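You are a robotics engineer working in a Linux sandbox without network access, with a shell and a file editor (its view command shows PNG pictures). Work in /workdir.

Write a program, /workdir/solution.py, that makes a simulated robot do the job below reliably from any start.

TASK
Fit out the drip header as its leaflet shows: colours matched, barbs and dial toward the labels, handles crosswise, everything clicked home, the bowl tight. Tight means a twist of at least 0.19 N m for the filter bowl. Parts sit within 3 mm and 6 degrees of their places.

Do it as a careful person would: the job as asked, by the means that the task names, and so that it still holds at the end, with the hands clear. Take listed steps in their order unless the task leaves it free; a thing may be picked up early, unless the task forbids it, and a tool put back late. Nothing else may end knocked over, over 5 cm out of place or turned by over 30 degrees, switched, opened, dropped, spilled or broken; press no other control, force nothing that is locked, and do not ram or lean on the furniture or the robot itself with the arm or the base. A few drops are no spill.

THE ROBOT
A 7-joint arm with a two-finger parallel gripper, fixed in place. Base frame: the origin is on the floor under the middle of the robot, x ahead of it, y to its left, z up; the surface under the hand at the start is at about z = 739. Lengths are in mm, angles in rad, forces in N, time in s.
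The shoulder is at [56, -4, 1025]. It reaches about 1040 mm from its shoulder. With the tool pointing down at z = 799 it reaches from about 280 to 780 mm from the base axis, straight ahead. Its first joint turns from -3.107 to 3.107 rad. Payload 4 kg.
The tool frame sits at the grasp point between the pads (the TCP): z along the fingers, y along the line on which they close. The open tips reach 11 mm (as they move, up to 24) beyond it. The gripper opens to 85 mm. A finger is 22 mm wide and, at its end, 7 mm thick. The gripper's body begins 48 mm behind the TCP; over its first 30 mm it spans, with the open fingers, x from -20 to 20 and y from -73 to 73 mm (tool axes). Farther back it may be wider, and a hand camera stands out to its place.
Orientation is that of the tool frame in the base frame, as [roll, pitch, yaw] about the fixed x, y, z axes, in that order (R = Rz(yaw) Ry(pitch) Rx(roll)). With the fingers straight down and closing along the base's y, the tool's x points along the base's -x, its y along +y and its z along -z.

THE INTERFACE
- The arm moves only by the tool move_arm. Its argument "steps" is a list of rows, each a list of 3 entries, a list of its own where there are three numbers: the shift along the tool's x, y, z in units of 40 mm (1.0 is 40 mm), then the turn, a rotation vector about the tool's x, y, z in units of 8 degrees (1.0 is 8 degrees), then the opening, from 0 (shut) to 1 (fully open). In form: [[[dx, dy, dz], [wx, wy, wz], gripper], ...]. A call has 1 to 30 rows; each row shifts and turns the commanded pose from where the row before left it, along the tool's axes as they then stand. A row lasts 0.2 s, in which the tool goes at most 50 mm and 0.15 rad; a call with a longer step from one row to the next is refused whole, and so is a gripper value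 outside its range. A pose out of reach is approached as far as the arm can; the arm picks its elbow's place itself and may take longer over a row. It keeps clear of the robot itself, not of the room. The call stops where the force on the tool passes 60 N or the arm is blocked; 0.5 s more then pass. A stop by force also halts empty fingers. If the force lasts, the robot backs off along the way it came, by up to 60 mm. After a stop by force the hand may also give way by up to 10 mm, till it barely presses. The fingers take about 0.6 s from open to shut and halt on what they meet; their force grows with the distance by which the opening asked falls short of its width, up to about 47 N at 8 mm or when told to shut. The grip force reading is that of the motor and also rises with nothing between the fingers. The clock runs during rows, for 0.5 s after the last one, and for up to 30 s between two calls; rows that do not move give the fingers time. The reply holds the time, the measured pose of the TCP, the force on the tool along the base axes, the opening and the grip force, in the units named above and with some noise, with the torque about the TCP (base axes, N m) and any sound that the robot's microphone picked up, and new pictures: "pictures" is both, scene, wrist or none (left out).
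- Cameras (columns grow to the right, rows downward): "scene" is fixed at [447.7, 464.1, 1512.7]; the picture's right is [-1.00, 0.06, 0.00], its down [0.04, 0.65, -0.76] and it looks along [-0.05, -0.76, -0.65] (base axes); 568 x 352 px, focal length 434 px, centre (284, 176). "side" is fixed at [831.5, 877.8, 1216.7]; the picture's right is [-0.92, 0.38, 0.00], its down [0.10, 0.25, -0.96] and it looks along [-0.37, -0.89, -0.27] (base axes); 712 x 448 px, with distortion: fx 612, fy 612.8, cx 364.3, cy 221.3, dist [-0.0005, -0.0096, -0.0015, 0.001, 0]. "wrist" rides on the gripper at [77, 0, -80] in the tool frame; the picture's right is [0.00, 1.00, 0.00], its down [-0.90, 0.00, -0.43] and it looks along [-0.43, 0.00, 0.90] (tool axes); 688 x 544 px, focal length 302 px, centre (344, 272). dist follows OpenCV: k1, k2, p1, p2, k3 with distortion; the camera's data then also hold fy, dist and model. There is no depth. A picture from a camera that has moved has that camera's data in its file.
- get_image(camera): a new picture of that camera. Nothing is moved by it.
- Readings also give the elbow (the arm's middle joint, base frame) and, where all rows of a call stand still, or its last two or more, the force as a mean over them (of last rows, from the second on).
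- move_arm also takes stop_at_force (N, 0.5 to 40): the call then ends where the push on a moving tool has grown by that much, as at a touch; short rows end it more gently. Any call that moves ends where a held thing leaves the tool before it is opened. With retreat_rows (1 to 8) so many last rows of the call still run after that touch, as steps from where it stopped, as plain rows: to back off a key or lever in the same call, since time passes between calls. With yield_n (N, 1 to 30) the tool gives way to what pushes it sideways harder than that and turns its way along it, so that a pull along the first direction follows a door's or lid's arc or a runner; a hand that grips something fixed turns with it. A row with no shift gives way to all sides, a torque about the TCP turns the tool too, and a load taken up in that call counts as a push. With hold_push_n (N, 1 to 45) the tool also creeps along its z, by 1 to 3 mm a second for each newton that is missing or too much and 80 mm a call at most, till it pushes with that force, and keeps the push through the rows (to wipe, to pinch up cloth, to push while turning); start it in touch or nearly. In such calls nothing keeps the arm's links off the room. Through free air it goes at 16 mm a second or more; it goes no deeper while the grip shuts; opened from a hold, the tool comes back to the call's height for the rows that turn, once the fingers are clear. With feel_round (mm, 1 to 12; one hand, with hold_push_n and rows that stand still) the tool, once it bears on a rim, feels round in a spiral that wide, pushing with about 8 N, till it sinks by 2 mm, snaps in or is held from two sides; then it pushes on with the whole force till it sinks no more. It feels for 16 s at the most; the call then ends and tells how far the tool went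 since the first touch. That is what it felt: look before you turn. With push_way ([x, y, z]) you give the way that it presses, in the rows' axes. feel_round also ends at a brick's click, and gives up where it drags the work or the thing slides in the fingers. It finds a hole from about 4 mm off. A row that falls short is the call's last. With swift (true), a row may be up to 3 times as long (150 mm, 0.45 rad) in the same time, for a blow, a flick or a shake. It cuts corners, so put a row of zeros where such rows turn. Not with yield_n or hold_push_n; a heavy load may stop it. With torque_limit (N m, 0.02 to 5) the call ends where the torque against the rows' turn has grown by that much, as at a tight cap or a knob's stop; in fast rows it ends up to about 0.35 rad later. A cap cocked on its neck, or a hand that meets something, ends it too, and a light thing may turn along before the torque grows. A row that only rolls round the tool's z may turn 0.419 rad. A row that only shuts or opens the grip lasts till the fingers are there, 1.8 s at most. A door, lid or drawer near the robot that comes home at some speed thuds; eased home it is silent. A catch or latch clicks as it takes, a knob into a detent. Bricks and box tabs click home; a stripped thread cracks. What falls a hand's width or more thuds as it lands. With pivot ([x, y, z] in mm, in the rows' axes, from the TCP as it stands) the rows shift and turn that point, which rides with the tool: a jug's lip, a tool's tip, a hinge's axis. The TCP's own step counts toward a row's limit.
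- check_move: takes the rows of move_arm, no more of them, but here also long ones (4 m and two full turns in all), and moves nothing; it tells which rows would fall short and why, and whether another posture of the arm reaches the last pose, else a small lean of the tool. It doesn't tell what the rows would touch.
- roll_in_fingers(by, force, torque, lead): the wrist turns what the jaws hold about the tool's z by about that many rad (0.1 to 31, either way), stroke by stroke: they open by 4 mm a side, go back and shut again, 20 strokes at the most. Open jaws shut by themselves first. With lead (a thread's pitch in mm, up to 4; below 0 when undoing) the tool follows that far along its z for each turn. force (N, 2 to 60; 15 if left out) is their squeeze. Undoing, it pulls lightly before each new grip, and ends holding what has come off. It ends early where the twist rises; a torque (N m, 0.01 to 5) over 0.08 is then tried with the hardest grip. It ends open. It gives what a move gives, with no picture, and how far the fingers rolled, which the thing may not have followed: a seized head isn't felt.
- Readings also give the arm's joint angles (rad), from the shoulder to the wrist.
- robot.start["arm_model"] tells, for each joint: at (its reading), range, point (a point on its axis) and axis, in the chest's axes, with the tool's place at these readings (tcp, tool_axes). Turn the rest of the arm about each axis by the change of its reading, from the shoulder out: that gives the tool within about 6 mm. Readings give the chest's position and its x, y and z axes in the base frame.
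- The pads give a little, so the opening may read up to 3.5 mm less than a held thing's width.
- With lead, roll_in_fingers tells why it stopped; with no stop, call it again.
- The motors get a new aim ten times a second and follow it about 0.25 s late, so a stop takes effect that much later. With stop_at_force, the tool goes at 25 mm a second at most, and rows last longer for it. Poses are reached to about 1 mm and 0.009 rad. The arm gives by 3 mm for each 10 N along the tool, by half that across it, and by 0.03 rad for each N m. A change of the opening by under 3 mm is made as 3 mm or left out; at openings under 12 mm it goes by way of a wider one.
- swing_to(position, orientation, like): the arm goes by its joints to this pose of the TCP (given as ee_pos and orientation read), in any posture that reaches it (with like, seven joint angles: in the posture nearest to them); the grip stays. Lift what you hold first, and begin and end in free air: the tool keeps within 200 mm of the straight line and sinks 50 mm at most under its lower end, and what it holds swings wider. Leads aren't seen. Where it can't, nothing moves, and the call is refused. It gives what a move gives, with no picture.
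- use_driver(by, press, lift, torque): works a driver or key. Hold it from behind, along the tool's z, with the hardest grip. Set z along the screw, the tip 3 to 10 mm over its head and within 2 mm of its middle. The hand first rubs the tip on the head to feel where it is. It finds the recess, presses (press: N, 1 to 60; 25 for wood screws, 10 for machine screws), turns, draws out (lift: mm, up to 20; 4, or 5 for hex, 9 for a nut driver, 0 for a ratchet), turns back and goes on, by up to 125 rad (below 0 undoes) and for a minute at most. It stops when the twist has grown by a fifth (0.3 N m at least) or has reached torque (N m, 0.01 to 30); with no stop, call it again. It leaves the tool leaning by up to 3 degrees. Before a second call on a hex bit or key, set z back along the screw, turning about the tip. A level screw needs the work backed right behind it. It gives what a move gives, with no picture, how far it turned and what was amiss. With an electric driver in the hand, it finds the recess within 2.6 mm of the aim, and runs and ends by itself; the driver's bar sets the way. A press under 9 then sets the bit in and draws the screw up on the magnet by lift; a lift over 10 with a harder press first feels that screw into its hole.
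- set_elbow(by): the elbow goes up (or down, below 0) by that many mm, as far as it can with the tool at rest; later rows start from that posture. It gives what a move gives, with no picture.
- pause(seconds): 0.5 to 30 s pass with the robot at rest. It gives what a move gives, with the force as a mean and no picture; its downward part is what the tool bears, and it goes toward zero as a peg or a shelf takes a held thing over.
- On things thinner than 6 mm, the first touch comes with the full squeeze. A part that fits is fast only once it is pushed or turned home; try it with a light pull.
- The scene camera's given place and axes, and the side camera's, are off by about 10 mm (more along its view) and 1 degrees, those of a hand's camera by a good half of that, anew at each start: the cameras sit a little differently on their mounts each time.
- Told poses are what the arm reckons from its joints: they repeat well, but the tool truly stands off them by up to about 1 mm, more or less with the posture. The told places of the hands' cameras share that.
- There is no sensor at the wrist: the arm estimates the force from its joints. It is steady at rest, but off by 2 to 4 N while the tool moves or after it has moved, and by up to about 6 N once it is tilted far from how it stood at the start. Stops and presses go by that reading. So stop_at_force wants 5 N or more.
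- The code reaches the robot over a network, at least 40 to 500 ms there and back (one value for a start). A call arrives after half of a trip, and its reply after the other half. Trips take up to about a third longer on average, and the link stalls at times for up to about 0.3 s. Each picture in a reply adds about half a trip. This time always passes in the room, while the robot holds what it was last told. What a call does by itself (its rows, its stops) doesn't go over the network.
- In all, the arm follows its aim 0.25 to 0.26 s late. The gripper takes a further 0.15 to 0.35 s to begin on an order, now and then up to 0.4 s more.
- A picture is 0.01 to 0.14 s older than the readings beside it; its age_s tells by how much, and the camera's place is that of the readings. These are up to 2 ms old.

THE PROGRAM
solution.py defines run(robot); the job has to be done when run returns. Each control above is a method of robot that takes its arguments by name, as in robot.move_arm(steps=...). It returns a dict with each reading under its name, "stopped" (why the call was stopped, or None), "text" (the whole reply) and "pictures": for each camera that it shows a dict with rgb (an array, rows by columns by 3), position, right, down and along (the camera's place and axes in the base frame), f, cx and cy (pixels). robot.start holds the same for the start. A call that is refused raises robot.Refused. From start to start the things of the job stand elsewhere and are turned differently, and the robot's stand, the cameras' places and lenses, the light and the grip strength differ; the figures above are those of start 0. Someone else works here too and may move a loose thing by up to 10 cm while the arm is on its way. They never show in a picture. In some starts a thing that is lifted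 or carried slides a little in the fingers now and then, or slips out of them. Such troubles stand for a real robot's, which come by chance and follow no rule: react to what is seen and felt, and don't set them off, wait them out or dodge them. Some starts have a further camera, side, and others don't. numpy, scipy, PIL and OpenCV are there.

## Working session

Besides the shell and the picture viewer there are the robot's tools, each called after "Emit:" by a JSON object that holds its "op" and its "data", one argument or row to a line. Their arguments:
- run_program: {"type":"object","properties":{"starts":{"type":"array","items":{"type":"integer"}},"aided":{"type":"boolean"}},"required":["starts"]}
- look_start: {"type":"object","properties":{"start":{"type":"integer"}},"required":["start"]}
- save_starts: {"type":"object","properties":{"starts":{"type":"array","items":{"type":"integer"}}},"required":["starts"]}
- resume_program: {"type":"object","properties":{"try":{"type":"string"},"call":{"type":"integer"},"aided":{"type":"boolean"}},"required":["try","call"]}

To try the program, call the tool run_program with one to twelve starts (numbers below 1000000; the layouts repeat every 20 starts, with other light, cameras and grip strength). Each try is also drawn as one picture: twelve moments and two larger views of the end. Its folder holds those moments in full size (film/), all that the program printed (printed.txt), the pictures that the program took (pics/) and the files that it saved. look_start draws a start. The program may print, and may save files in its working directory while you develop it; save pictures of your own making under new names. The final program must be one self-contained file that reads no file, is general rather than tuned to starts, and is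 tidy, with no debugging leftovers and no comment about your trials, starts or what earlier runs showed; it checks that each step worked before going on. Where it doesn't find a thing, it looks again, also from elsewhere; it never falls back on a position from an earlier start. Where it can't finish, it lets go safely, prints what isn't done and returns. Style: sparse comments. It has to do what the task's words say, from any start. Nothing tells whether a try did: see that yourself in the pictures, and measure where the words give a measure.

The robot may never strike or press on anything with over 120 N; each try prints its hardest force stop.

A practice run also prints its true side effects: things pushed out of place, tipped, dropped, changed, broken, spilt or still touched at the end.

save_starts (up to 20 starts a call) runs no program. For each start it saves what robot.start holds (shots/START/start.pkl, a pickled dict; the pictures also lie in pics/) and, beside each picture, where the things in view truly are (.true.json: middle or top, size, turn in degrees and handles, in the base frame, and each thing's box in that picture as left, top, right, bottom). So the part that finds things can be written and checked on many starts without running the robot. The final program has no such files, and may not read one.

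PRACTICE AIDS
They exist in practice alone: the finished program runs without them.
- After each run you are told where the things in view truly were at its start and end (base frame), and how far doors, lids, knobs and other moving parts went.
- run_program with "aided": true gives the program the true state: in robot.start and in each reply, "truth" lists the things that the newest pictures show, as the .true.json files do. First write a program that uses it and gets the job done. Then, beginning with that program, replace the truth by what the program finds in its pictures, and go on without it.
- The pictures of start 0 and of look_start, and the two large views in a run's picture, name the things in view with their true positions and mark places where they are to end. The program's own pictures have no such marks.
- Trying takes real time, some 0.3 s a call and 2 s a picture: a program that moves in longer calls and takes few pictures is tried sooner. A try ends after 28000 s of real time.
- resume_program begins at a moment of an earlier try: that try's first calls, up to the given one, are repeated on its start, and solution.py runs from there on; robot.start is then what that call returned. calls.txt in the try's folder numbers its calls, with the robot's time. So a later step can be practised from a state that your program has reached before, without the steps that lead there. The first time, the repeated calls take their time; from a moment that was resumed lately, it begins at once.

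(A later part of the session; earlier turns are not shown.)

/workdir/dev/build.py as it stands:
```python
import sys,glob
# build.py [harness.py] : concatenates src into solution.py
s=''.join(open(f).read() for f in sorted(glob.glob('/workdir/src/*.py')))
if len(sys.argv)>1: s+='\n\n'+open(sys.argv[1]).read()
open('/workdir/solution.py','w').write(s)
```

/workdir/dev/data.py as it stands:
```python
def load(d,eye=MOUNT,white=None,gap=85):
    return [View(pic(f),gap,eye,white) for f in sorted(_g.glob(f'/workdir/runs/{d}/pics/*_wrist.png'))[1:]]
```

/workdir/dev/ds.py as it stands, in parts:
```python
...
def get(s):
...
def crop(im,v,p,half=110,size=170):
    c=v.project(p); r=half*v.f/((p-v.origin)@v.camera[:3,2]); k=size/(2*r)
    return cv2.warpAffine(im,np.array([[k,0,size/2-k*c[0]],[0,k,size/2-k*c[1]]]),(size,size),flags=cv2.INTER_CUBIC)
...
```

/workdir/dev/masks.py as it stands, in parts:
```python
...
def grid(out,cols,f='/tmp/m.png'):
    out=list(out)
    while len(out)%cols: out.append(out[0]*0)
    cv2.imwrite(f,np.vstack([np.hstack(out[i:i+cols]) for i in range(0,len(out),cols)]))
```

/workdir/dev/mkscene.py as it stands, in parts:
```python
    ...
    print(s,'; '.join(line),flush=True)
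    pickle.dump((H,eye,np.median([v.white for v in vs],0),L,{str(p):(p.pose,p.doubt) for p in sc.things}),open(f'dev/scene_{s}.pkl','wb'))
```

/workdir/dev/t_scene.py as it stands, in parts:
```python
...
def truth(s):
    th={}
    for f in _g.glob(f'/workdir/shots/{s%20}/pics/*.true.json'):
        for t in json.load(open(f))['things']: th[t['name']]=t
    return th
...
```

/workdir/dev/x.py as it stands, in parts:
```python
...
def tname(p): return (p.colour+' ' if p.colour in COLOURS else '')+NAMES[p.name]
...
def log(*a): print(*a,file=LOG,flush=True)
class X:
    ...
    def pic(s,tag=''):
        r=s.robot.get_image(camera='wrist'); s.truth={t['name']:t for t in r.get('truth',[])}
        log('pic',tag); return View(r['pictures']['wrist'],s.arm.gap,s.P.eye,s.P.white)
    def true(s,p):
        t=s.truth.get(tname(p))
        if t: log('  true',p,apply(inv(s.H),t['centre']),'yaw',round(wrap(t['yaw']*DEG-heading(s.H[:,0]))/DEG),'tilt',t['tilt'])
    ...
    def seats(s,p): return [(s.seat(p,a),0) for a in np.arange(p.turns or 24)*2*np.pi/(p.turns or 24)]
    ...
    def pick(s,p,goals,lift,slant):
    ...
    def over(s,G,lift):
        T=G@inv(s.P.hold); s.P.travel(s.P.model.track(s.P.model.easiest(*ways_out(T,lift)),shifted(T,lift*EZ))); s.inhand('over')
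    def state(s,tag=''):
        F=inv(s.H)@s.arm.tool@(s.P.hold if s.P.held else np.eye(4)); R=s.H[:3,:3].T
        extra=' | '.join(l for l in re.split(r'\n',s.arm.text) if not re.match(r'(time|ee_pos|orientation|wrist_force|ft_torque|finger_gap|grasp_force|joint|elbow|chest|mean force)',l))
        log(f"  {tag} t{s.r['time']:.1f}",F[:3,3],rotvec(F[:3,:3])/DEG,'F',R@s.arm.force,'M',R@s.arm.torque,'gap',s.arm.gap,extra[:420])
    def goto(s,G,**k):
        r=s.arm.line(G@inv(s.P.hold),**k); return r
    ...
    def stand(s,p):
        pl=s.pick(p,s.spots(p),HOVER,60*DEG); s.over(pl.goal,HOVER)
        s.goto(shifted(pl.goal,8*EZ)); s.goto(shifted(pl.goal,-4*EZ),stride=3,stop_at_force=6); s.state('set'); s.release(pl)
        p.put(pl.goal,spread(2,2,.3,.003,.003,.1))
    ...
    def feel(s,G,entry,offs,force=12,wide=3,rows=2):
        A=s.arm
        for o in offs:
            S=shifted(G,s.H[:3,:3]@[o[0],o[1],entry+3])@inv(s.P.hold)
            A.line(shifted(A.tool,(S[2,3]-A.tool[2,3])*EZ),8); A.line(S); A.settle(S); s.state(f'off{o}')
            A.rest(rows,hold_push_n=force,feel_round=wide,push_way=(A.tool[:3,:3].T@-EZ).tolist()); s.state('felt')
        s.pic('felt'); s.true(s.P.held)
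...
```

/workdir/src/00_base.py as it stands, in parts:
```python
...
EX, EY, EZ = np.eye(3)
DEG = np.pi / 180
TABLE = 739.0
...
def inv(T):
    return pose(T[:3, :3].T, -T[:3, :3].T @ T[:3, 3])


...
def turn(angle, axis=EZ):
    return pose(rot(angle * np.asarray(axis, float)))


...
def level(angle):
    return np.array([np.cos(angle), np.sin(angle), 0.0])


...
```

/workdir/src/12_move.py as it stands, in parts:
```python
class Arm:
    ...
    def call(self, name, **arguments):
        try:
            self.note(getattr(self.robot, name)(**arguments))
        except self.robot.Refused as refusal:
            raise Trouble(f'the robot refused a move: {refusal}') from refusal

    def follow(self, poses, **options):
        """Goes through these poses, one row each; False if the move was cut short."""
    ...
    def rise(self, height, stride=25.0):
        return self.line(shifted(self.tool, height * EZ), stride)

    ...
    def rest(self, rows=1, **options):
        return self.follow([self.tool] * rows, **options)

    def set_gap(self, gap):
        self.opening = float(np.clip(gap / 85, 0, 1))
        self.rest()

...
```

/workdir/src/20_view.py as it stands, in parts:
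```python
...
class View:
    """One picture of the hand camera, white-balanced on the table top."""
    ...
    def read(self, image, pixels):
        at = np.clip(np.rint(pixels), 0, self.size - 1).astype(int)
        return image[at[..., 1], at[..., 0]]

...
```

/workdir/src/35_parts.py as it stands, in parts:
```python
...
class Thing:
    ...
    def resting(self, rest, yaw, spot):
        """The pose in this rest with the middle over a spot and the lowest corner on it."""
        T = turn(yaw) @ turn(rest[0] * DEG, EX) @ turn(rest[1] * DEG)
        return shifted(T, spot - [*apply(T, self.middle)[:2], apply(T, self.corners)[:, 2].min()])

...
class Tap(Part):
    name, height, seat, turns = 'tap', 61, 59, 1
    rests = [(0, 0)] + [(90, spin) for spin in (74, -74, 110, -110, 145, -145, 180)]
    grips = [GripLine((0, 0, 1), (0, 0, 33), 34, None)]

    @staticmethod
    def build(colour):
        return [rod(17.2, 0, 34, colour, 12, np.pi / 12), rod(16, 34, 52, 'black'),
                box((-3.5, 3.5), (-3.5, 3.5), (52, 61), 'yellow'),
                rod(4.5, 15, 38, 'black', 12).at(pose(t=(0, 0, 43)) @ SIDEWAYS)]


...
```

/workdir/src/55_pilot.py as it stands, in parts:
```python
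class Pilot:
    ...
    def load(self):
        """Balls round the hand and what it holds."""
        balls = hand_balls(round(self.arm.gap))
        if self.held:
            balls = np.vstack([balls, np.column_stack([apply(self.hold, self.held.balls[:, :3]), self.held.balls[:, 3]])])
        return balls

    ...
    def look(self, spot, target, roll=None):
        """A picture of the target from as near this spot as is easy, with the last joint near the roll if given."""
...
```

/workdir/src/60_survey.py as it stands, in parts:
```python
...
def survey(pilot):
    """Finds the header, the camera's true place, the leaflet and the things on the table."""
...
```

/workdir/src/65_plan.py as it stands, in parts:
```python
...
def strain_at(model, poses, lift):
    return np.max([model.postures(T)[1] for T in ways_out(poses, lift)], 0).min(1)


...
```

View /tmp/m.png

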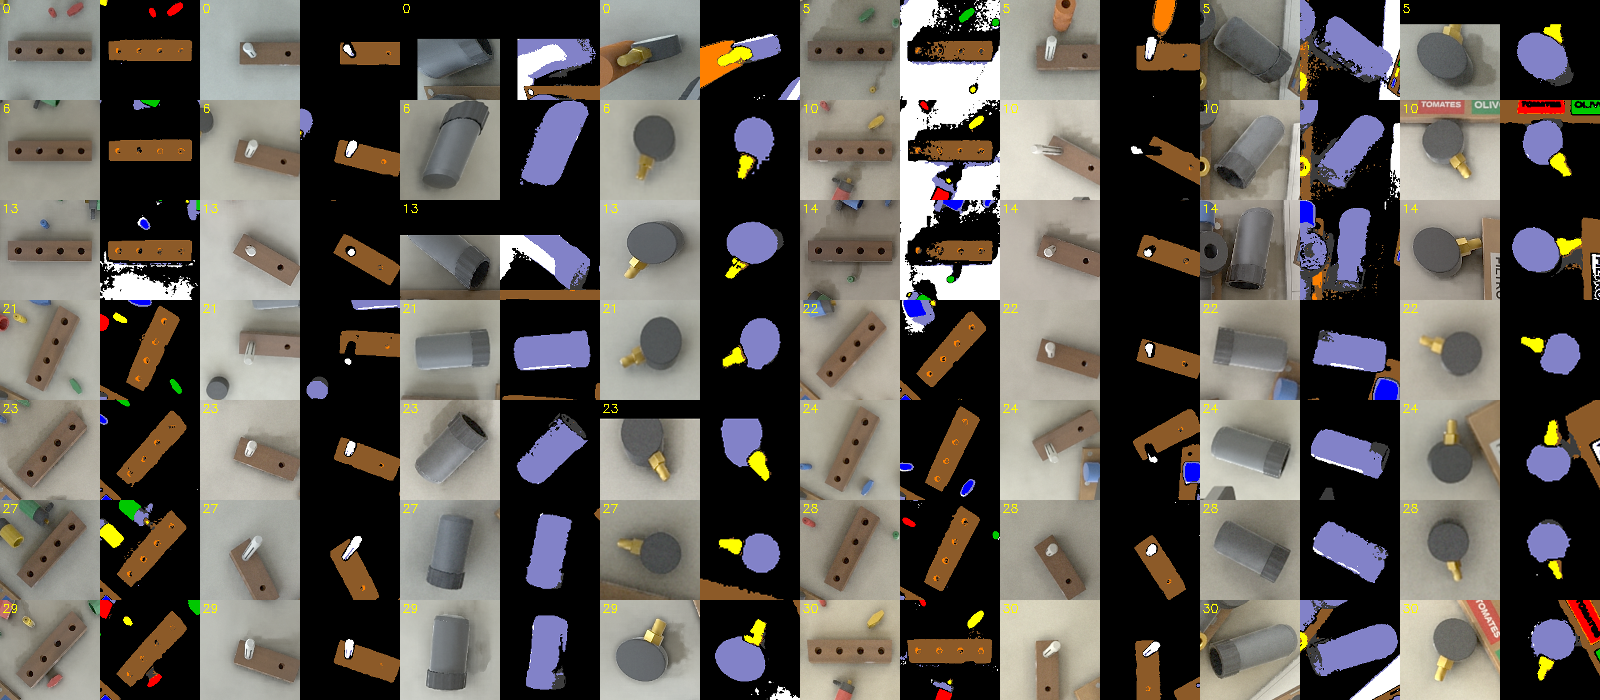

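```bash
cd /workdir && cat > dev/h_x1.py <<'EOF'
exec(open('/workdir/dev/x.py').read())
def run(robot):
    x=X(robot); by=x.by; A=x.arm; P=x.P
    def drop(p,lean):
        x.pick(p,[(p.pose,0)],60,25*DEG)
        c=x.H@np.array([150,-170,0,1]) if x.n!=0 else x.H@np.array([420,-250,0,1])
        G=p.resting((lean,0),1.0,c[:3]+45*EZ)
        best=min((p.resting((lean,0),a,c[:3]+45*EZ)@turn(b) for a in np.arange(12)*np.pi/6 for b in ([0] if p.turns else np.arange(4)*np.pi/2)),key=lambda G:strain_at(P.model,(G@inv(P.hold))[None],60)[0])
        x.over(best,60); x.goto(best); A.set_gap(70); x.state('dropped'); P.held=None; A.rise(80); A.rest(8); x.pic(); x.true(p)
        t=x.truth.get(tname(p))
        if t:
            c=np.array(t['centre']); info=[]
            for k,a in enumerate(np.arange(3)*2*np.pi/3):
                try: P.look(c*[1,1,0]+(TABLE+170)*EZ+110*level(a),c); log('LOOK',p,c.tolist(),t['yaw'],t['tilt'])
                except Trouble as e: log(e)
    if x.n==6:
        b=by['bowl']; x.stand(b); pl=x.pick(b,x.seats(b),50,25*DEG); x.over(pl.goal,50); x.feel(pl.goal,11,[(0,0)],force=10)
        A.follow([A.tool@turn(0.1*(j+1)) for j in range(10)],hold_push_n=8); x.state('turned')
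        A.call('roll_in_fingers',by=25.0,force=30,torque=0.25,lead=3); x.state('rolled'); x.pic(); x.true(b)
        for tq in (0.3,0.45,0.7,1.2):
            A.call('roll_in_fingers',by=3.0,force=60,torque=tq,lead=3); x.state(f'rolled {tq}'); x.pic(); x.true(b)
    else:
        for name,lean in {0:(('red cartridge',50),('green handle',60)),13:(('spine',45),('red cartridge',30)),14:(('disc pack',50),('yellow handle',70)),5:(('blue handle',40),('spine',30))}[x.n]:
            try: drop(by[name],lean)
            except Trouble as e: log(name,e)
EOF
sed -i "s/name, height, seat, turns = 'tap', 61, 59, 1/name, height, seat, turns = 'tap', 61, 59, 1/" src/35_parts.py; python3 dev/build.py dev/h_x1.py
```

```text
(no output)
```

Emit:
{"op": "run_program", "data": {
  "starts": [0,5,6,13,14],
  "aided": true
}}

```text
start 0: the program ran to its end; ended at 92 s after 49 calls; force stops 0; side effects: none; picture: runs/009_start0/film.png
truly, at the start (base frame, mm): filter disc pack middle [336.0, -152.0, 771.0], turned -140.0 degrees; red flow cartridge middle [237.0, -597.0, 755.0], turned 155.0 degrees; green flow cartridge middle [241.0, -787.0, 755.0], turned 57.0 degrees; yellow flow cartridge middle [282.0, -332.0, 755.0], turned -163.0 degrees; blue flow cartridge middle [405.0, -573.0, 755.0], turned -20.0 degrees; filter spine middle [717.0, 3.0, 791.0], turned -135.0 degrees; filter bowl middle [632.0, -289.0, 766.0], turned 62.0 degrees; pressure gauge middle [369.0, -170.0, 773.0], turned -34.0 degrees; red line tap middle [294.0, -254.0, 753.0], turned 168.0 degrees; red tap handle middle [210.0, -639.0, 747.0], turned -101.0 degrees; green line tap middle [26.0, -664.0, 753.0], turned -163.0 degrees; green tap handle middle [494.0, -480.0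, 747.0], turned 39.0 degrees; yellow line tap middle [280.0, -679.0, 753.0], turned -49.0 degrees; yellow tap handle middle [345.0, -543.0, 747.0], turned 140.0 degrees; blue line tap middle [129.0, -375.0, 753.0], turned 146.0 degrees; blue tap handle middle [378.0, -617.0, 747.0], turned -102.0 degrees
truly, at the end (base frame, mm): filter disc pack middle [336.0, -152.0, 771.0], turned -140.0 degrees; red flow cartridge middle [65.0, -278.0, 746.0], turned -48.0 degrees; green flow cartridge middle [241.0, -787.0, 755.0], turned 57.0 degrees; yellow flow cartridge middle [282.0, -332.0, 755.0], turned -163.0 degrees; blue flow cartridge middle [405.0, -573.0, 755.0], turned -20.0 degrees; filter spine middle [717.0, 3.0, 791.0], turned -135.0 degrees; filter bowl middle [632.0, -289.0, 766.0], turned 62.0 degrees; pressure gauge middle [369.0, -170.0, 773.0], turned -34.0 degrees; red line tap middle [294.0, -254.0, 753.0], turned 168.0 degrees; red tap handle middle [210.0, -639.0, 747.0], turned -101.0 degrees; green line tap middle [26.0, -664.0, 753.0], turned -163.0 degrees; green tap handle middle [49.0, -369.0, 747.0], turned -97.0 degrees; yellow line tap middle [280.0, -679.0, 753.0], turned -49.0 degrees; yellow tap handle middle [345.0, -543.0, 747.0], turned 140.0 degrees; blue line tap middle [130.0, -375.0, 753.0], turned 143.0 degrees; blue tap handle middle [378.0, -617.0, 747.0], turned -102.0 degrees

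start 5: the program ran to its end; ended at 96 s after 53 calls; force stops 0; side effects: none; picture: runs/009_start5/film.png
truly, at the start (base frame, mm): filter disc pack middle [775.0, -174.0, 771.0], turned 132.0 degrees; red flow cartridge middle [308.0, -485.0, 755.0], turned 103.0 degrees; green flow cartridge middle [153.0, -649.0, 755.0], turned -151.0 degrees; yellow flow cartridge middle [85.0, -509.0, 755.0], turned -113.0 degrees; blue flow cartridge middle [211.0, -242.0, 755.0], turned 64.0 degrees; filter spine middle [739.0, -102.0, 791.0], turned -133.0 degrees; filter bowl middle [632.0, -314.0, 766.0], turned 105.0 degrees; pressure gauge middle [503.0, -56.0, 750.0], turned -61.0 degrees; red line tap middle [423.0, -470.0, 757.0], turned -57.0 degrees; red tap handle middle [301.0, -630.0, 747.0], turned -1.0 degrees; green line tap middle [417.0, -651.0, 753.0], turned -107.0 degrees; green tap handle middle [213.0, -617.0, 747.0], turned -97.0 degrees; yellow line tap middle [256.0, -330.0, 753.0], turned 47.0 degrees; yellow tap handle middle [337.0, -799.0, 747.0], turned -29.0 degrees; blue line tap middle [361.0, -555.0, 753.0], turned -107.0 degrees; blue tap handle middle [161.0, -359.0, 747.0], turned -159.0 degrees
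truly, at the end (base frame, mm): filter disc pack middle [775.0, -174.0, 771.0], turned 132.0 degrees; red flow cartridge middle [308.0, -485.0, 755.0], turned 103.0 degrees; green flow cartridge middle [153.0, -649.0, 755.0], turned -151.0 degrees; yellow flow cartridge middle [85.0, -509.0, 755.0], turned -113.0 degrees; blue flow cartridge middle [211.0, -242.0, 755.0], turned 64.0 degrees; filter spine middle [392.0, -194.0, 747.0], turned -110.0 degrees; filter bowl middle [632.0, -314.0, 766.0], turned 105.0 degrees; pressure gauge middle [503.0, -56.0, 750.0], turned -61.0 degrees; red line tap middle [423.0, -470.0, 757.0], turned -57.0 degrees; red tap handle middle [301.0, -630.0, 747.0], turned -1.0 degrees; green line tap middle [417.0, -651.0, 753.0], turned -107.0 degrees; green tap handle middle [213.0, -617.0, 747.0], turned -97.0 degrees; yellow line tap middle [256.0, -330.0, 753.0], turned 47.0 degrees; yellow tap handle middle [337.0, -799.0, 747.0], turned -29.0 degrees; blue line tap middle [361.0, -555.0, 753.0], turned -107.0 degrees; blue tap handle middle [381.0, -154.0, 747.0], turned 28.0 degrees

start 6: the program ran to its end; ended at 252 s after 54 calls; force stops 0; side effects: none; picture: runs/009_start6/film.png
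truly, at the start (base frame, mm): filter disc pack middle [289.0, 307.0, 771.0], turned 59.0 degrees; red flow cartridge middle [680.0, -309.0, 755.0], turned 98.0 degrees; green flow cartridge middle [760.0, -327.0, 755.0], turned 15.0 degrees; yellow flow cartridge middle [477.0, -526.0, 755.0], turned 172.0 degrees; blue flow cartridge middle [589.0, -44.0, 755.0], turned -4.0 degrees; filter spine middle [482.0, 379.0, 791.0], turned -103.0 degrees; filter bowl middle [698.0, 256.0, 766.0], turned -112.0 degrees; pressure gauge middle [537.0, 476.0, 750.0], turned 69.0 degrees; red line tap middle [579.0, -167.0, 757.0], turned 0.0 degrees; red tap handle middle [653.0, -180.0, 747.0], turned -110.0 degrees; green line tap middle [572.0, -286.0, 753.0], turned 155.0 degrees; green tap handle middle [656.0, -19.0, 747.0], turned 159.0 degrees; yellow line tap middle [400.0, -52.0, 758.0], turned -140.0 degrees; yellow tap handle middle [597.0, -92.0, 747.0], turned 94.0 degrees; blue line tap middle [368.0, -458.0, 753.0], turned 46.0 degrees; blue tap handle middle [569.0, -422.0, 747.0], turned -142.0 degrees
truly, at the end (base frame, mm): filter disc pack middle [289.0, 307.0, 771.0], turned 59.0 degrees; red flow cartridge middle [680.0, -309.0, 755.0], turned 98.0 degrees; green flow cartridge middle [760.0, -327.0, 755.0], turned 15.0 degrees; yellow flow cartridge middle [477.0, -526.0, 755.0], turned 172.0 degrees; blue flow cartridge middle [589.0, -44.0, 755.0], turned -4.0 degrees; filter spine middle [482.0, 379.0, 791.0], turned -103.0 degrees; filter bowl middle [513.0, 200.0, 851.0], turned -127.0 degrees; pressure gauge middle [537.0, 476.0, 750.0], turned 69.0 degrees; red line tap middle [579.0, -167.0, 757.0], turned 0.0 degrees; red tap handle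 middle [653.0, -180.0, 747.0], turned -110.0 degrees; green line tap middle [572.0, -286.0, 753.0], turned 155.0 degrees; green tap handle middle [656.0, -19.0, 747.0], turned 159.0 degrees; yellow line tap middle [400.0, -52.0, 758.0], turned -140.0 degrees; yellow tap handle middle [597.0, -92.0, 747.0], turned 94.0 degrees; blue line tap middle [368.0, -458.0, 753.0], turned 46.0 degrees; blue tap handle middle [569.0, -422.0, 747.0], turned -142.0 degrees

start 13: the program ran to its end; ended at 96 s after 49 calls; force stops 0; side effects: none; picture: runs/009_start13/film.png
truly, at the start (base frame, mm): filter disc pack middle [554.0, 534.0, 771.0], turned -42.0 degrees; red flow cartridge middle [310.0, -98.0, 755.0], turned -140.0 degrees; green flow cartridge middle [627.0, -221.0, 755.0], turned 1.0 degrees; yellow flow cartridge middle [701.0, -307.0, 755.0], turned 146.0 degrees; blue flow cartridge middle [564.0, -188.0, 755.0], turned -159.0 degrees; filter spine middle [436.0, 501.0, 791.0], turned -120.0 degrees; filter bowl middle [658.0, 243.0, 766.0], turned 52.0 degrees; pressure gauge middle [349.0, 190.0, 750.0], turned 142.0 degrees; red line tap middle [795.0, -156.0, 753.0], turned 143.0 degrees; red tap handle middle [755.0, -276.0, 747.0], turned 84.0 degrees; green line tap middle [604.0, -307.0, 753.0], turned 179.0 degrees; green tap handle middle [330.0, -300.0, 747.0], turned -84.0 degrees; yellow line tap middle [444.0, 37.0, 753.0], turned -158.0 degrees; yellow tap handle middle [355.0, -51.0, 747.0], turned 5.0 degrees; blue line tap middle [634.0, 68.0, 756.0], turned -42.0 degrees; blue tap handle middle [638.0, 151.0, 747.0], turned 94.0 degrees
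truly, at the end (base frame, mm): filter disc pack middle [554.0, 534.0, 771.0], turned -42.0 degrees; red flow cartridge middle [401.0, 232.0, 746.0], turned -5.0 degrees; green flow cartridge middle [627.0, -221.0, 755.0], turned 1.0 degrees; yellow flow cartridge middle [701.0, -307.0, 755.0], turned 146.0 degrees; blue flow cartridge middle [564.0, -188.0, 755.0], turned -159.0 degrees; filter spine middle [477.0, 182.0, 746.0], turned 180.0 degrees; filter bowl middle [658.0, 243.0, 766.0], turned 52.0 degrees; pressure gauge middle [349.0, 190.0, 750.0], turned 142.0 degrees; red line tap middle [795.0, -156.0, 753.0], turned 143.0 degrees; red tap handle middle [755.0, -276.0, 747.0], turned 84.0 degrees; green line tap middle [604.0, -307.0, 753.0], turned 179.0 degrees; green tap handle middle [330.0, -300.0, 747.0], turned -84.0 degrees; yellow line tap middle [444.0, 37.0, 753.0], turned -158.0 degrees; yellow tap handle middle [355.0, -51.0, 747.0], turned 5.0 degrees; blue line tap middle [634.0, 68.0, 756.0], turned -42.0 degrees; blue tap handle middle [638.0, 151.0, 747.0], turned 94.0 degrees

start 14: the program ran to its end; ended at 108 s after 53 calls; force stops 0; side effects: none; picture: runs/009_start14/film.png
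truly, at the start (base frame, mm): filter disc pack middle [690.0, -76.0, 771.0], turned -108.0 degrees; red flow cartridge middle [304.0, -479.0, 755.0], turned -149.0 degrees; green flow cartridge middle [134.0, -493.0, 755.0], turned 176.0 degrees; yellow flow cartridge middle [103.0, -660.0, 755.0], turned -144.0 degrees; blue flow cartridge middle [271.0, -367.0, 755.0], turned -74.0 degrees; filter spine middle [648.0, 51.0, 791.0], turned -153.0 degrees; filter bowl middle [646.0, -265.0, 766.0], turned 34.0 degrees; pressure gauge middle [514.0, -122.0, 750.0], turned -114.0 degrees; red line tap middle [444.0, -440.0, 756.0], turned 18.0 degrees; red tap handle middle [30.0, -613.0, 747.0], turned 15.0 degrees; green line tap middle [146.0, -398.0, 753.0], turned 103.0 degrees; green tap handle middle [442.0, -790.0, 747.0], turned 145.0 degrees; yellow line tap middle [561.0, -363.0, 753.0], turned -33.0 degrees; yellow tap handle middle [317.0, -325.0, 747.0], turned 176.0 degrees; blue line tap middle [266.0, -606.0, 753.0], turned 107.0 degrees; blue tap handle middle [208.0, -683.0, 747.0], turned 117.0 degrees
truly, at the end (base frame, mm): filter disc pack middle [339.0, -293.0, 756.0], turned 166.0 degrees; red flow cartridge middle [304.0, -479.0, 755.0], turned -149.0 degrees; green flow cartridge middle [134.0, -493.0, 755.0], turned 176.0 degrees; yellow flow cartridge middle [103.0, -660.0, 755.0], turned -144.0 degrees; blue flow cartridge middle [271.0, -367.0, 755.0], turned -74.0 degrees; filter spine middle [648.0, 51.0, 791.0], turned -153.0 degrees; filter bowl middle [646.0, -265.0, 766.0], turned 34.0 degrees; pressure gauge middle [514.0, -122.0, 750.0], turned -114.0 degrees; red line tap middle [444.0, -440.0, 756.0], turned 18.0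 degrees; red tap handle middle [30.0, -613.0, 747.0], turned 15.0 degrees; green line tap middle [146.0, -398.0, 753.0], turned 103.0 degrees; green tap handle middle [442.0, -790.0, 747.0], turned 145.0 degrees; yellow line tap middle [561.0, -363.0, 753.0], turned -33.0 degrees; yellow tap handle middle [269.0, -328.0, 747.0], turned -154.0 degrees; blue line tap middle [266.0, -606.0, 753.0], turned 107.0 degrees; blue tap handle middle [208.0, -683.0, 747.0], turned 117.0 degrees
```

```bash
cd /workdir; for s in 0 5 13 14; do echo == $s; grep -e LOOK -e 'dropped' -e 'no ' -e refus -e stopped runs/009_start$s/log.txt | cut -c1-200 | uniq; done; sed -n '/off(0/,$p' runs/009_start6/log.txt | grep -v ^pic | cut -c1-420
```

```text
== 0
  dropped t22.6 [ 423.26 -261.49   48.23] [   9.69  -70.06 -150.68] F [-0.71 -0.42  3.9 ] M [ 0.32 -0.11  0.17] gap 70.7 
LOOK red cartridge [65.0, -278.0, 746.0] -48.0 90
  dropped t66.4 [ 412.53 -248.14   50.8 ] [50.61 39.04 67.67] F [-0.07  0.64  2.  ] M [-0.38 -0.13  0.24] gap 70.0 
LOOK green handle [49.0, -369.0, 747.0] -97.0 85
== 5
  dropped t23.9 [ 148.83 -175.74   50.37] [  7.55  57.   155.82] F [-1.41 -0.14  0.6 ] M [ 0.12 -0.16  0.03] gap 70.0 
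LOOK blue handle [381.0, -154.0, 747.0] 28.0 85
  dropped t74.4 [ 156.42 -191.29   49.44] [-27.27  20.91 102.25] F [-1.06 -0.78  1.4 ] M [ 0.18 -0.21  0.05] gap 70.0 
LOOK spine [392.0, -194.0, 747.0] -110.0 90
== 13
  dropped t27.2 [ 181.44 -169.92   50.17] [-35.42 -35.14  84.92] F [-1.1 -0.5 -0.5] M [-0.21 -0.19 -0.05] gap 70.8 
LOOK spine [477.0, 182.0, 746.0] 180.0 90
  dropped t72.9 [ 158.9  -170.5    47.26] [-46.6    0.26 173.54] F [-1.2 -1.2  0.9] M [ 0.03 -0.11  0.16] gap 70.3 
LOOK red cartridge [401.0, 232.0, 746.0] -5.0 90
== 14
  dropped t28.3 [ 132.66 -187.14   58.38] [-19.51  47.14  41.98] F [-0.21 -2.33 -1.2 ] M [-0.02  0.12 -0.14] gap 70.4 
LOOK disc pack [340.0, -287.0, 756.0] 166.0 90
  down False stopped in row 1: the held thing left the tool; the commanded pose is now the measured one [0.3 0.9 0.1]
  dropped t84.8 [ 142.27 -172.74   51.97] [48.29 63.04 90.01] F [ 0.63 -1.91  0.4 ] M [-0.17  0.09 -0.15] gap 70.8 
LOOK yellow handle [269.0, -328.0, 747.0] -154.0 0
  off(0, 0) t67.4 [ 0.17  0.58 72.41] [  -0.08    0.06 -134.78] F [-0.2  0.3 -1.3] M [-0.32 -0.    0.25] gap 48.5 
  felt t84.8 [ 0.72 -0.2  67.11] [   0.87   -0.2  -135.46] F [ 0.2 -7.4  8.2] M [ 0.25 -0.31  0.32] gap 48.5 the tool went since the first touch: [0.0, 0.0, -0.2]
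  true bowl [  0.03  -0.51 121.03] yaw -41 tilt 0
  turned t87.6 [ 0.58 -1.76 66.63] [ -0.58   2.12 167.24] F [ 1.8 -5.7  7. ] M [0.14 0.22 0.31] gap 48.5 
  rolled t154.6 [-1.75 -2.96 61.26] [-1.3   1.93  6.33] F [ 0.4  0.3 -1.7] M [-0.22 -0.    0.01] gap 71.5 fingers rolled: 15.359 | strokes: 6
  true bowl [  0.03  -0.51 113.03] yaw 100 tilt 0
  rolled 0.3 t191.5 [-0.6  -3.   61.15] [-1.41  1.91 50.74] F [-0.6  0.9 -1.6] M [-0.27 -0.13  0.06] gap 71.5 fingers rolled: 2.304 | strokes: 4 | stopped: the twist at the wrist rose to the torque asked for
  true bowl [  0.03  -0.51 112.03] yaw -35 tilt 0
  rolled 0.45 t205.5 [-0.25 -2.33 62.03] [-1.1   1.29 45.08] F [ 0.3 -0.4 -3. ] M [-0.17 -0.09  0.17] gap 72.0 fingers rolled: 0.017 | strokes: 2 | stopped: the twist at the wrist rose to the torque asked for
  true bowl [  0.03  -0.51 112.03] yaw -39 tilt 0
  rolled 0.7 t226.7 [-0.08 -2.73 62.43] [-1.    1.33 41.47] F [-1.1  1.5 -1. ] M [-0.43 -0.29 -0.02] gap 72.5 fingers rolled: 0.017 | strokes: 2 | stopped: the twist at the wrist rose to the torque asked for
  true bowl [  0.03  -0.51 112.03] yaw -40 tilt 0
  rolled 1.2 t252.2 [ 1.76 -1.45 63.12] [ -1.17   1.26 131.89] F [ 0.4 -0.3 -0.9] M [-0.16 -0.09  0.16] gap 73.5 fingers rolled: 0.279 | strokes: 2 | stopped: the twist at the wrist rose to the torque asked for
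  true bowl [  0.03  -0.51 112.03] yaw -37 tilt 0
```

```bash
cd /workdir
sed -n '/yellow handle plan/,$p' runs/009_start14/log.txt | cut -c1-220; tail -32 runs/009_start14/calls.txt | tr '\n' ';'
cat > /tmp/t6.py <<'EOF'
exec(open('/workdir/dev/ds.py').read())
out=[]
for s in (0,5,13,14):
    H,eye,white,*_=pickle.load(open(f'dev/scene_{s}.pkl','rb')); fs=sorted(_g.glob(f'runs/009_start{s}/pics/*_wrist.png'))[1:]; k=0; rec=[]
    for l in open(f'runs/009_start{s}/log.txt'):
        if l.startswith('pic'): k+=1
        if l.startswith('LOOK'):
            c=np.array(eval(l[l.index('['):l.index(']')+1])); v=View(pic(fs[k]),70,eye,white); rec.append((fs[k],l[5:l.index('[')-1],c)); k+=1
            out.append(crop(gam(v),v,c,{'sp':60,'di':50}.get(l[5:7],26),230))
    pickle.dump(rec,open(f'dev/drop_{s}.pkl','wb'))
grid(out,6)
EOF
OMP_NUM_THREADS=1 python3 /tmp/t6.py
```

```text
yellow handle plan 1.82 tilts 0.01327273270448637 0.01327273270448637 28 28 [ 0.    0.   28.89] 0.1
pic hover
  true yellow handle [ 291.93 -140.77    7.47] yaw -19 tilt 0
  moved [0. 0. 0.] [0. 0. 0.] [ 255.98 -108.46    8.12]
  down False stopped in row 1: the held thing left the tool; the commanded pose is now the measured one [0.3 0.9 0.1]
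pic down
  moved [-2.62 -1.76  0.12] [-0.    0.    8.04]
  grip 38.8 17.6 [-0.4  0.4 -0.8]
pic lifted
  true yellow handle [ 291.93 -140.77    7.47] yaw -19 tilt 0
  hold change (tool) [-0.26 -0.69 -0.2 ] [ 0.12  0.02 -0.88] gap 38.8 est [ 258.75 -109.96   83.03] sd [1.45 0.71 1.45 0.03 0.03 0.04]
pic over
  true yellow handle [ 291.93 -140.77    7.47] yaw -19 tilt 0
  hold change (tool) [ 0.37 -0.34  0.24] [-0.14 -0.24 -0.16] gap 38.8 est [ 149.67 -169.57  115.29] sd [0.91 1.49 0.32 0.03 0.03 0.06]
  dropped t84.8 [ 142.27 -172.74   51.97] [48.29 63.04 90.01] F [ 0.63 -1.91  0.4 ] M [-0.17  0.09 -0.15] gap 70.8 
pic 
  true yellow handle [ 291.93 -140.77    7.47] yaw -19 tilt 0
LOOK yellow handle [269.0, -328.0, 747.0] -154.0 0
LOOK yellow handle [269.0, -328.0, 747.0] -154.0 0
LOOK yellow handle [269.0, -328.0, 747.0] -154.0 0
22 43.8 s get_image;23 51.0 s move_arm;24 54.6 s move_arm;25 54.9 s get_image;26 58.8 s swing_to;27 59.2 s get_image;28 61.1 s move_arm;29 63.2 s move_arm;30 64.4 s move_arm;31 66.1 s move_arm;32 67.9 s move_arm;33 68.2 s get_image;34 74.2 s move_arm;35 75.8 s move_arm;36 76.1 s get_image;37 77.3 s move_arm;38 80.3 s move_arm;39 81.3 s move_arm;40 81.7 s get_image;41 83.3 s move_arm;42 84.8 s move_arm;43 86.4 s move_arm;44 88.8 s move_arm;45 89.1 s get_image;46 91.5 s move_arm;47 93.6 s move_arm;48 94.8 s move_arm;49 95.1 s get_image;50 100.5 s swing_to;51 100.8 s get_image;52 107.6 s swing_to;53 107.9 s get_image;
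```

View /tmp/m.png

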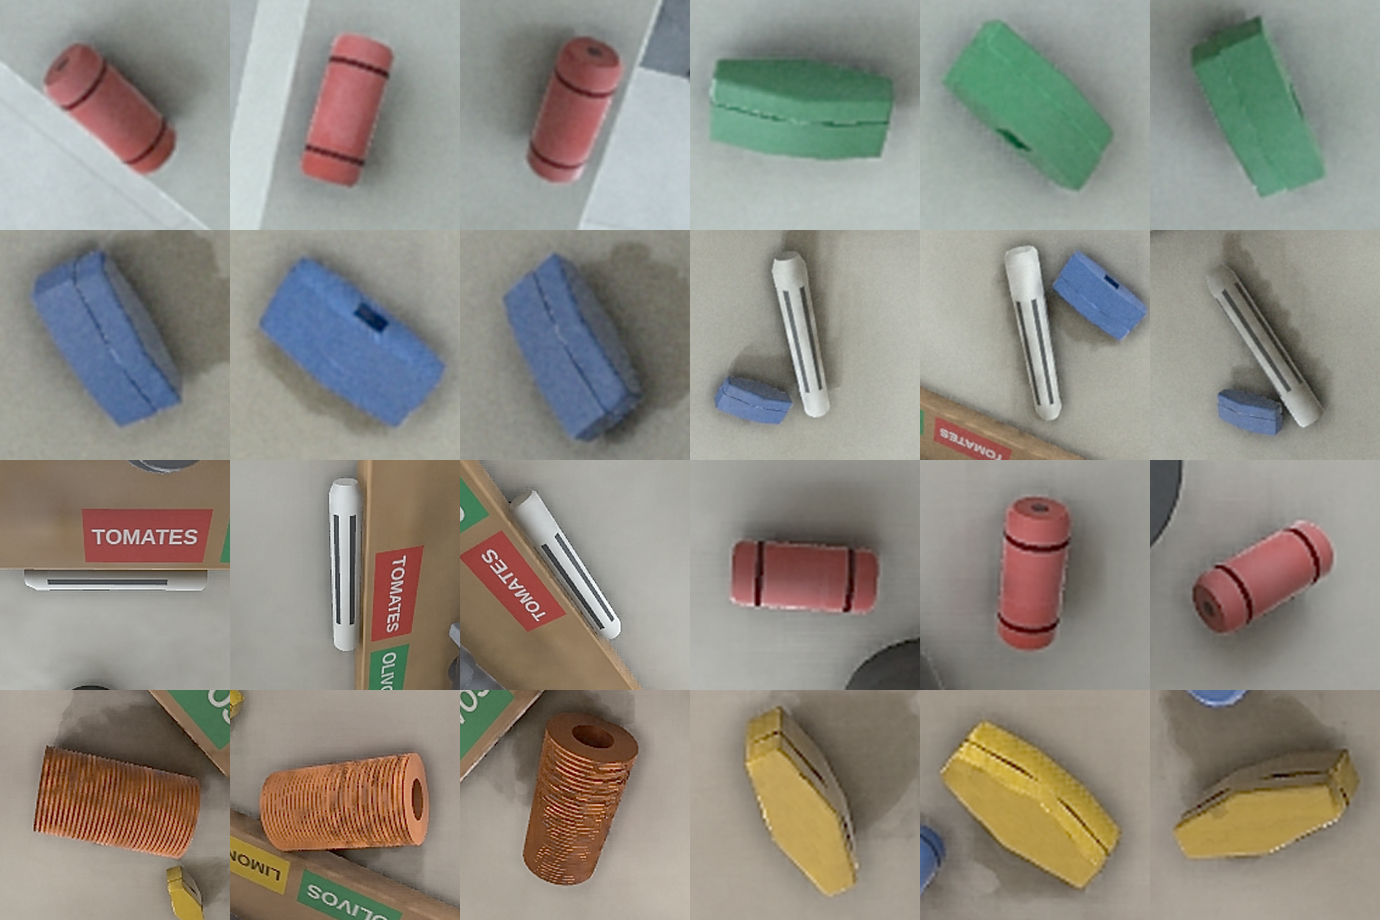

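```bash
cd /workdir; wc -l src/* dev/*.py; ls runs | head -80
```

```text
   90 src/00_base.py
   83 src/10_arm.py
   62 src/12_move.py
   47 src/15_solid.py
   55 src/16_hand.py
  144 src/20_view.py
   93 src/25_fit.py
  114 src/30_header.py
  146 src/35_parts.py
  194 src/40_scene.py
   68 src/50_grasp.py
  100 src/55_pilot.py
   47 src/60_survey.py
   52 src/65_plan.py
    6 dev/L.py
    5 dev/build.py
    2 dev/data.py
   48 dev/dims.py
   24 dev/ds.py
   16 dev/fake.py
   51 dev/h_data.py
   10 dev/h_survey.py
   25 dev/h_x1.py
   20 dev/hdr0.py
   64 dev/hdr1.py
   19 dev/hdr2.py
   10 dev/masks.py
   20 dev/mkscene.py
   18 dev/mont.py
   10 dev/t_cal.py
   32 dev/t_scene.py
   19 dev/u.py
  102 dev/x.py
 1796 total
002_start0
003_start1
003_start6
004_start0
004_start10
004_start13
004_start14
004_start5
004_start6
005_start21
005_start22
005_start23
005_start24
005_start27
005_start28
005_start29
005_start30
006_start0
006_start13
006_start5
006_start6
007_start0
007_start5
007_start6
008_start13
008_start14
008_start5
008_start6
009_start0
009_start13
009_start14
009_start5
009_start6
```

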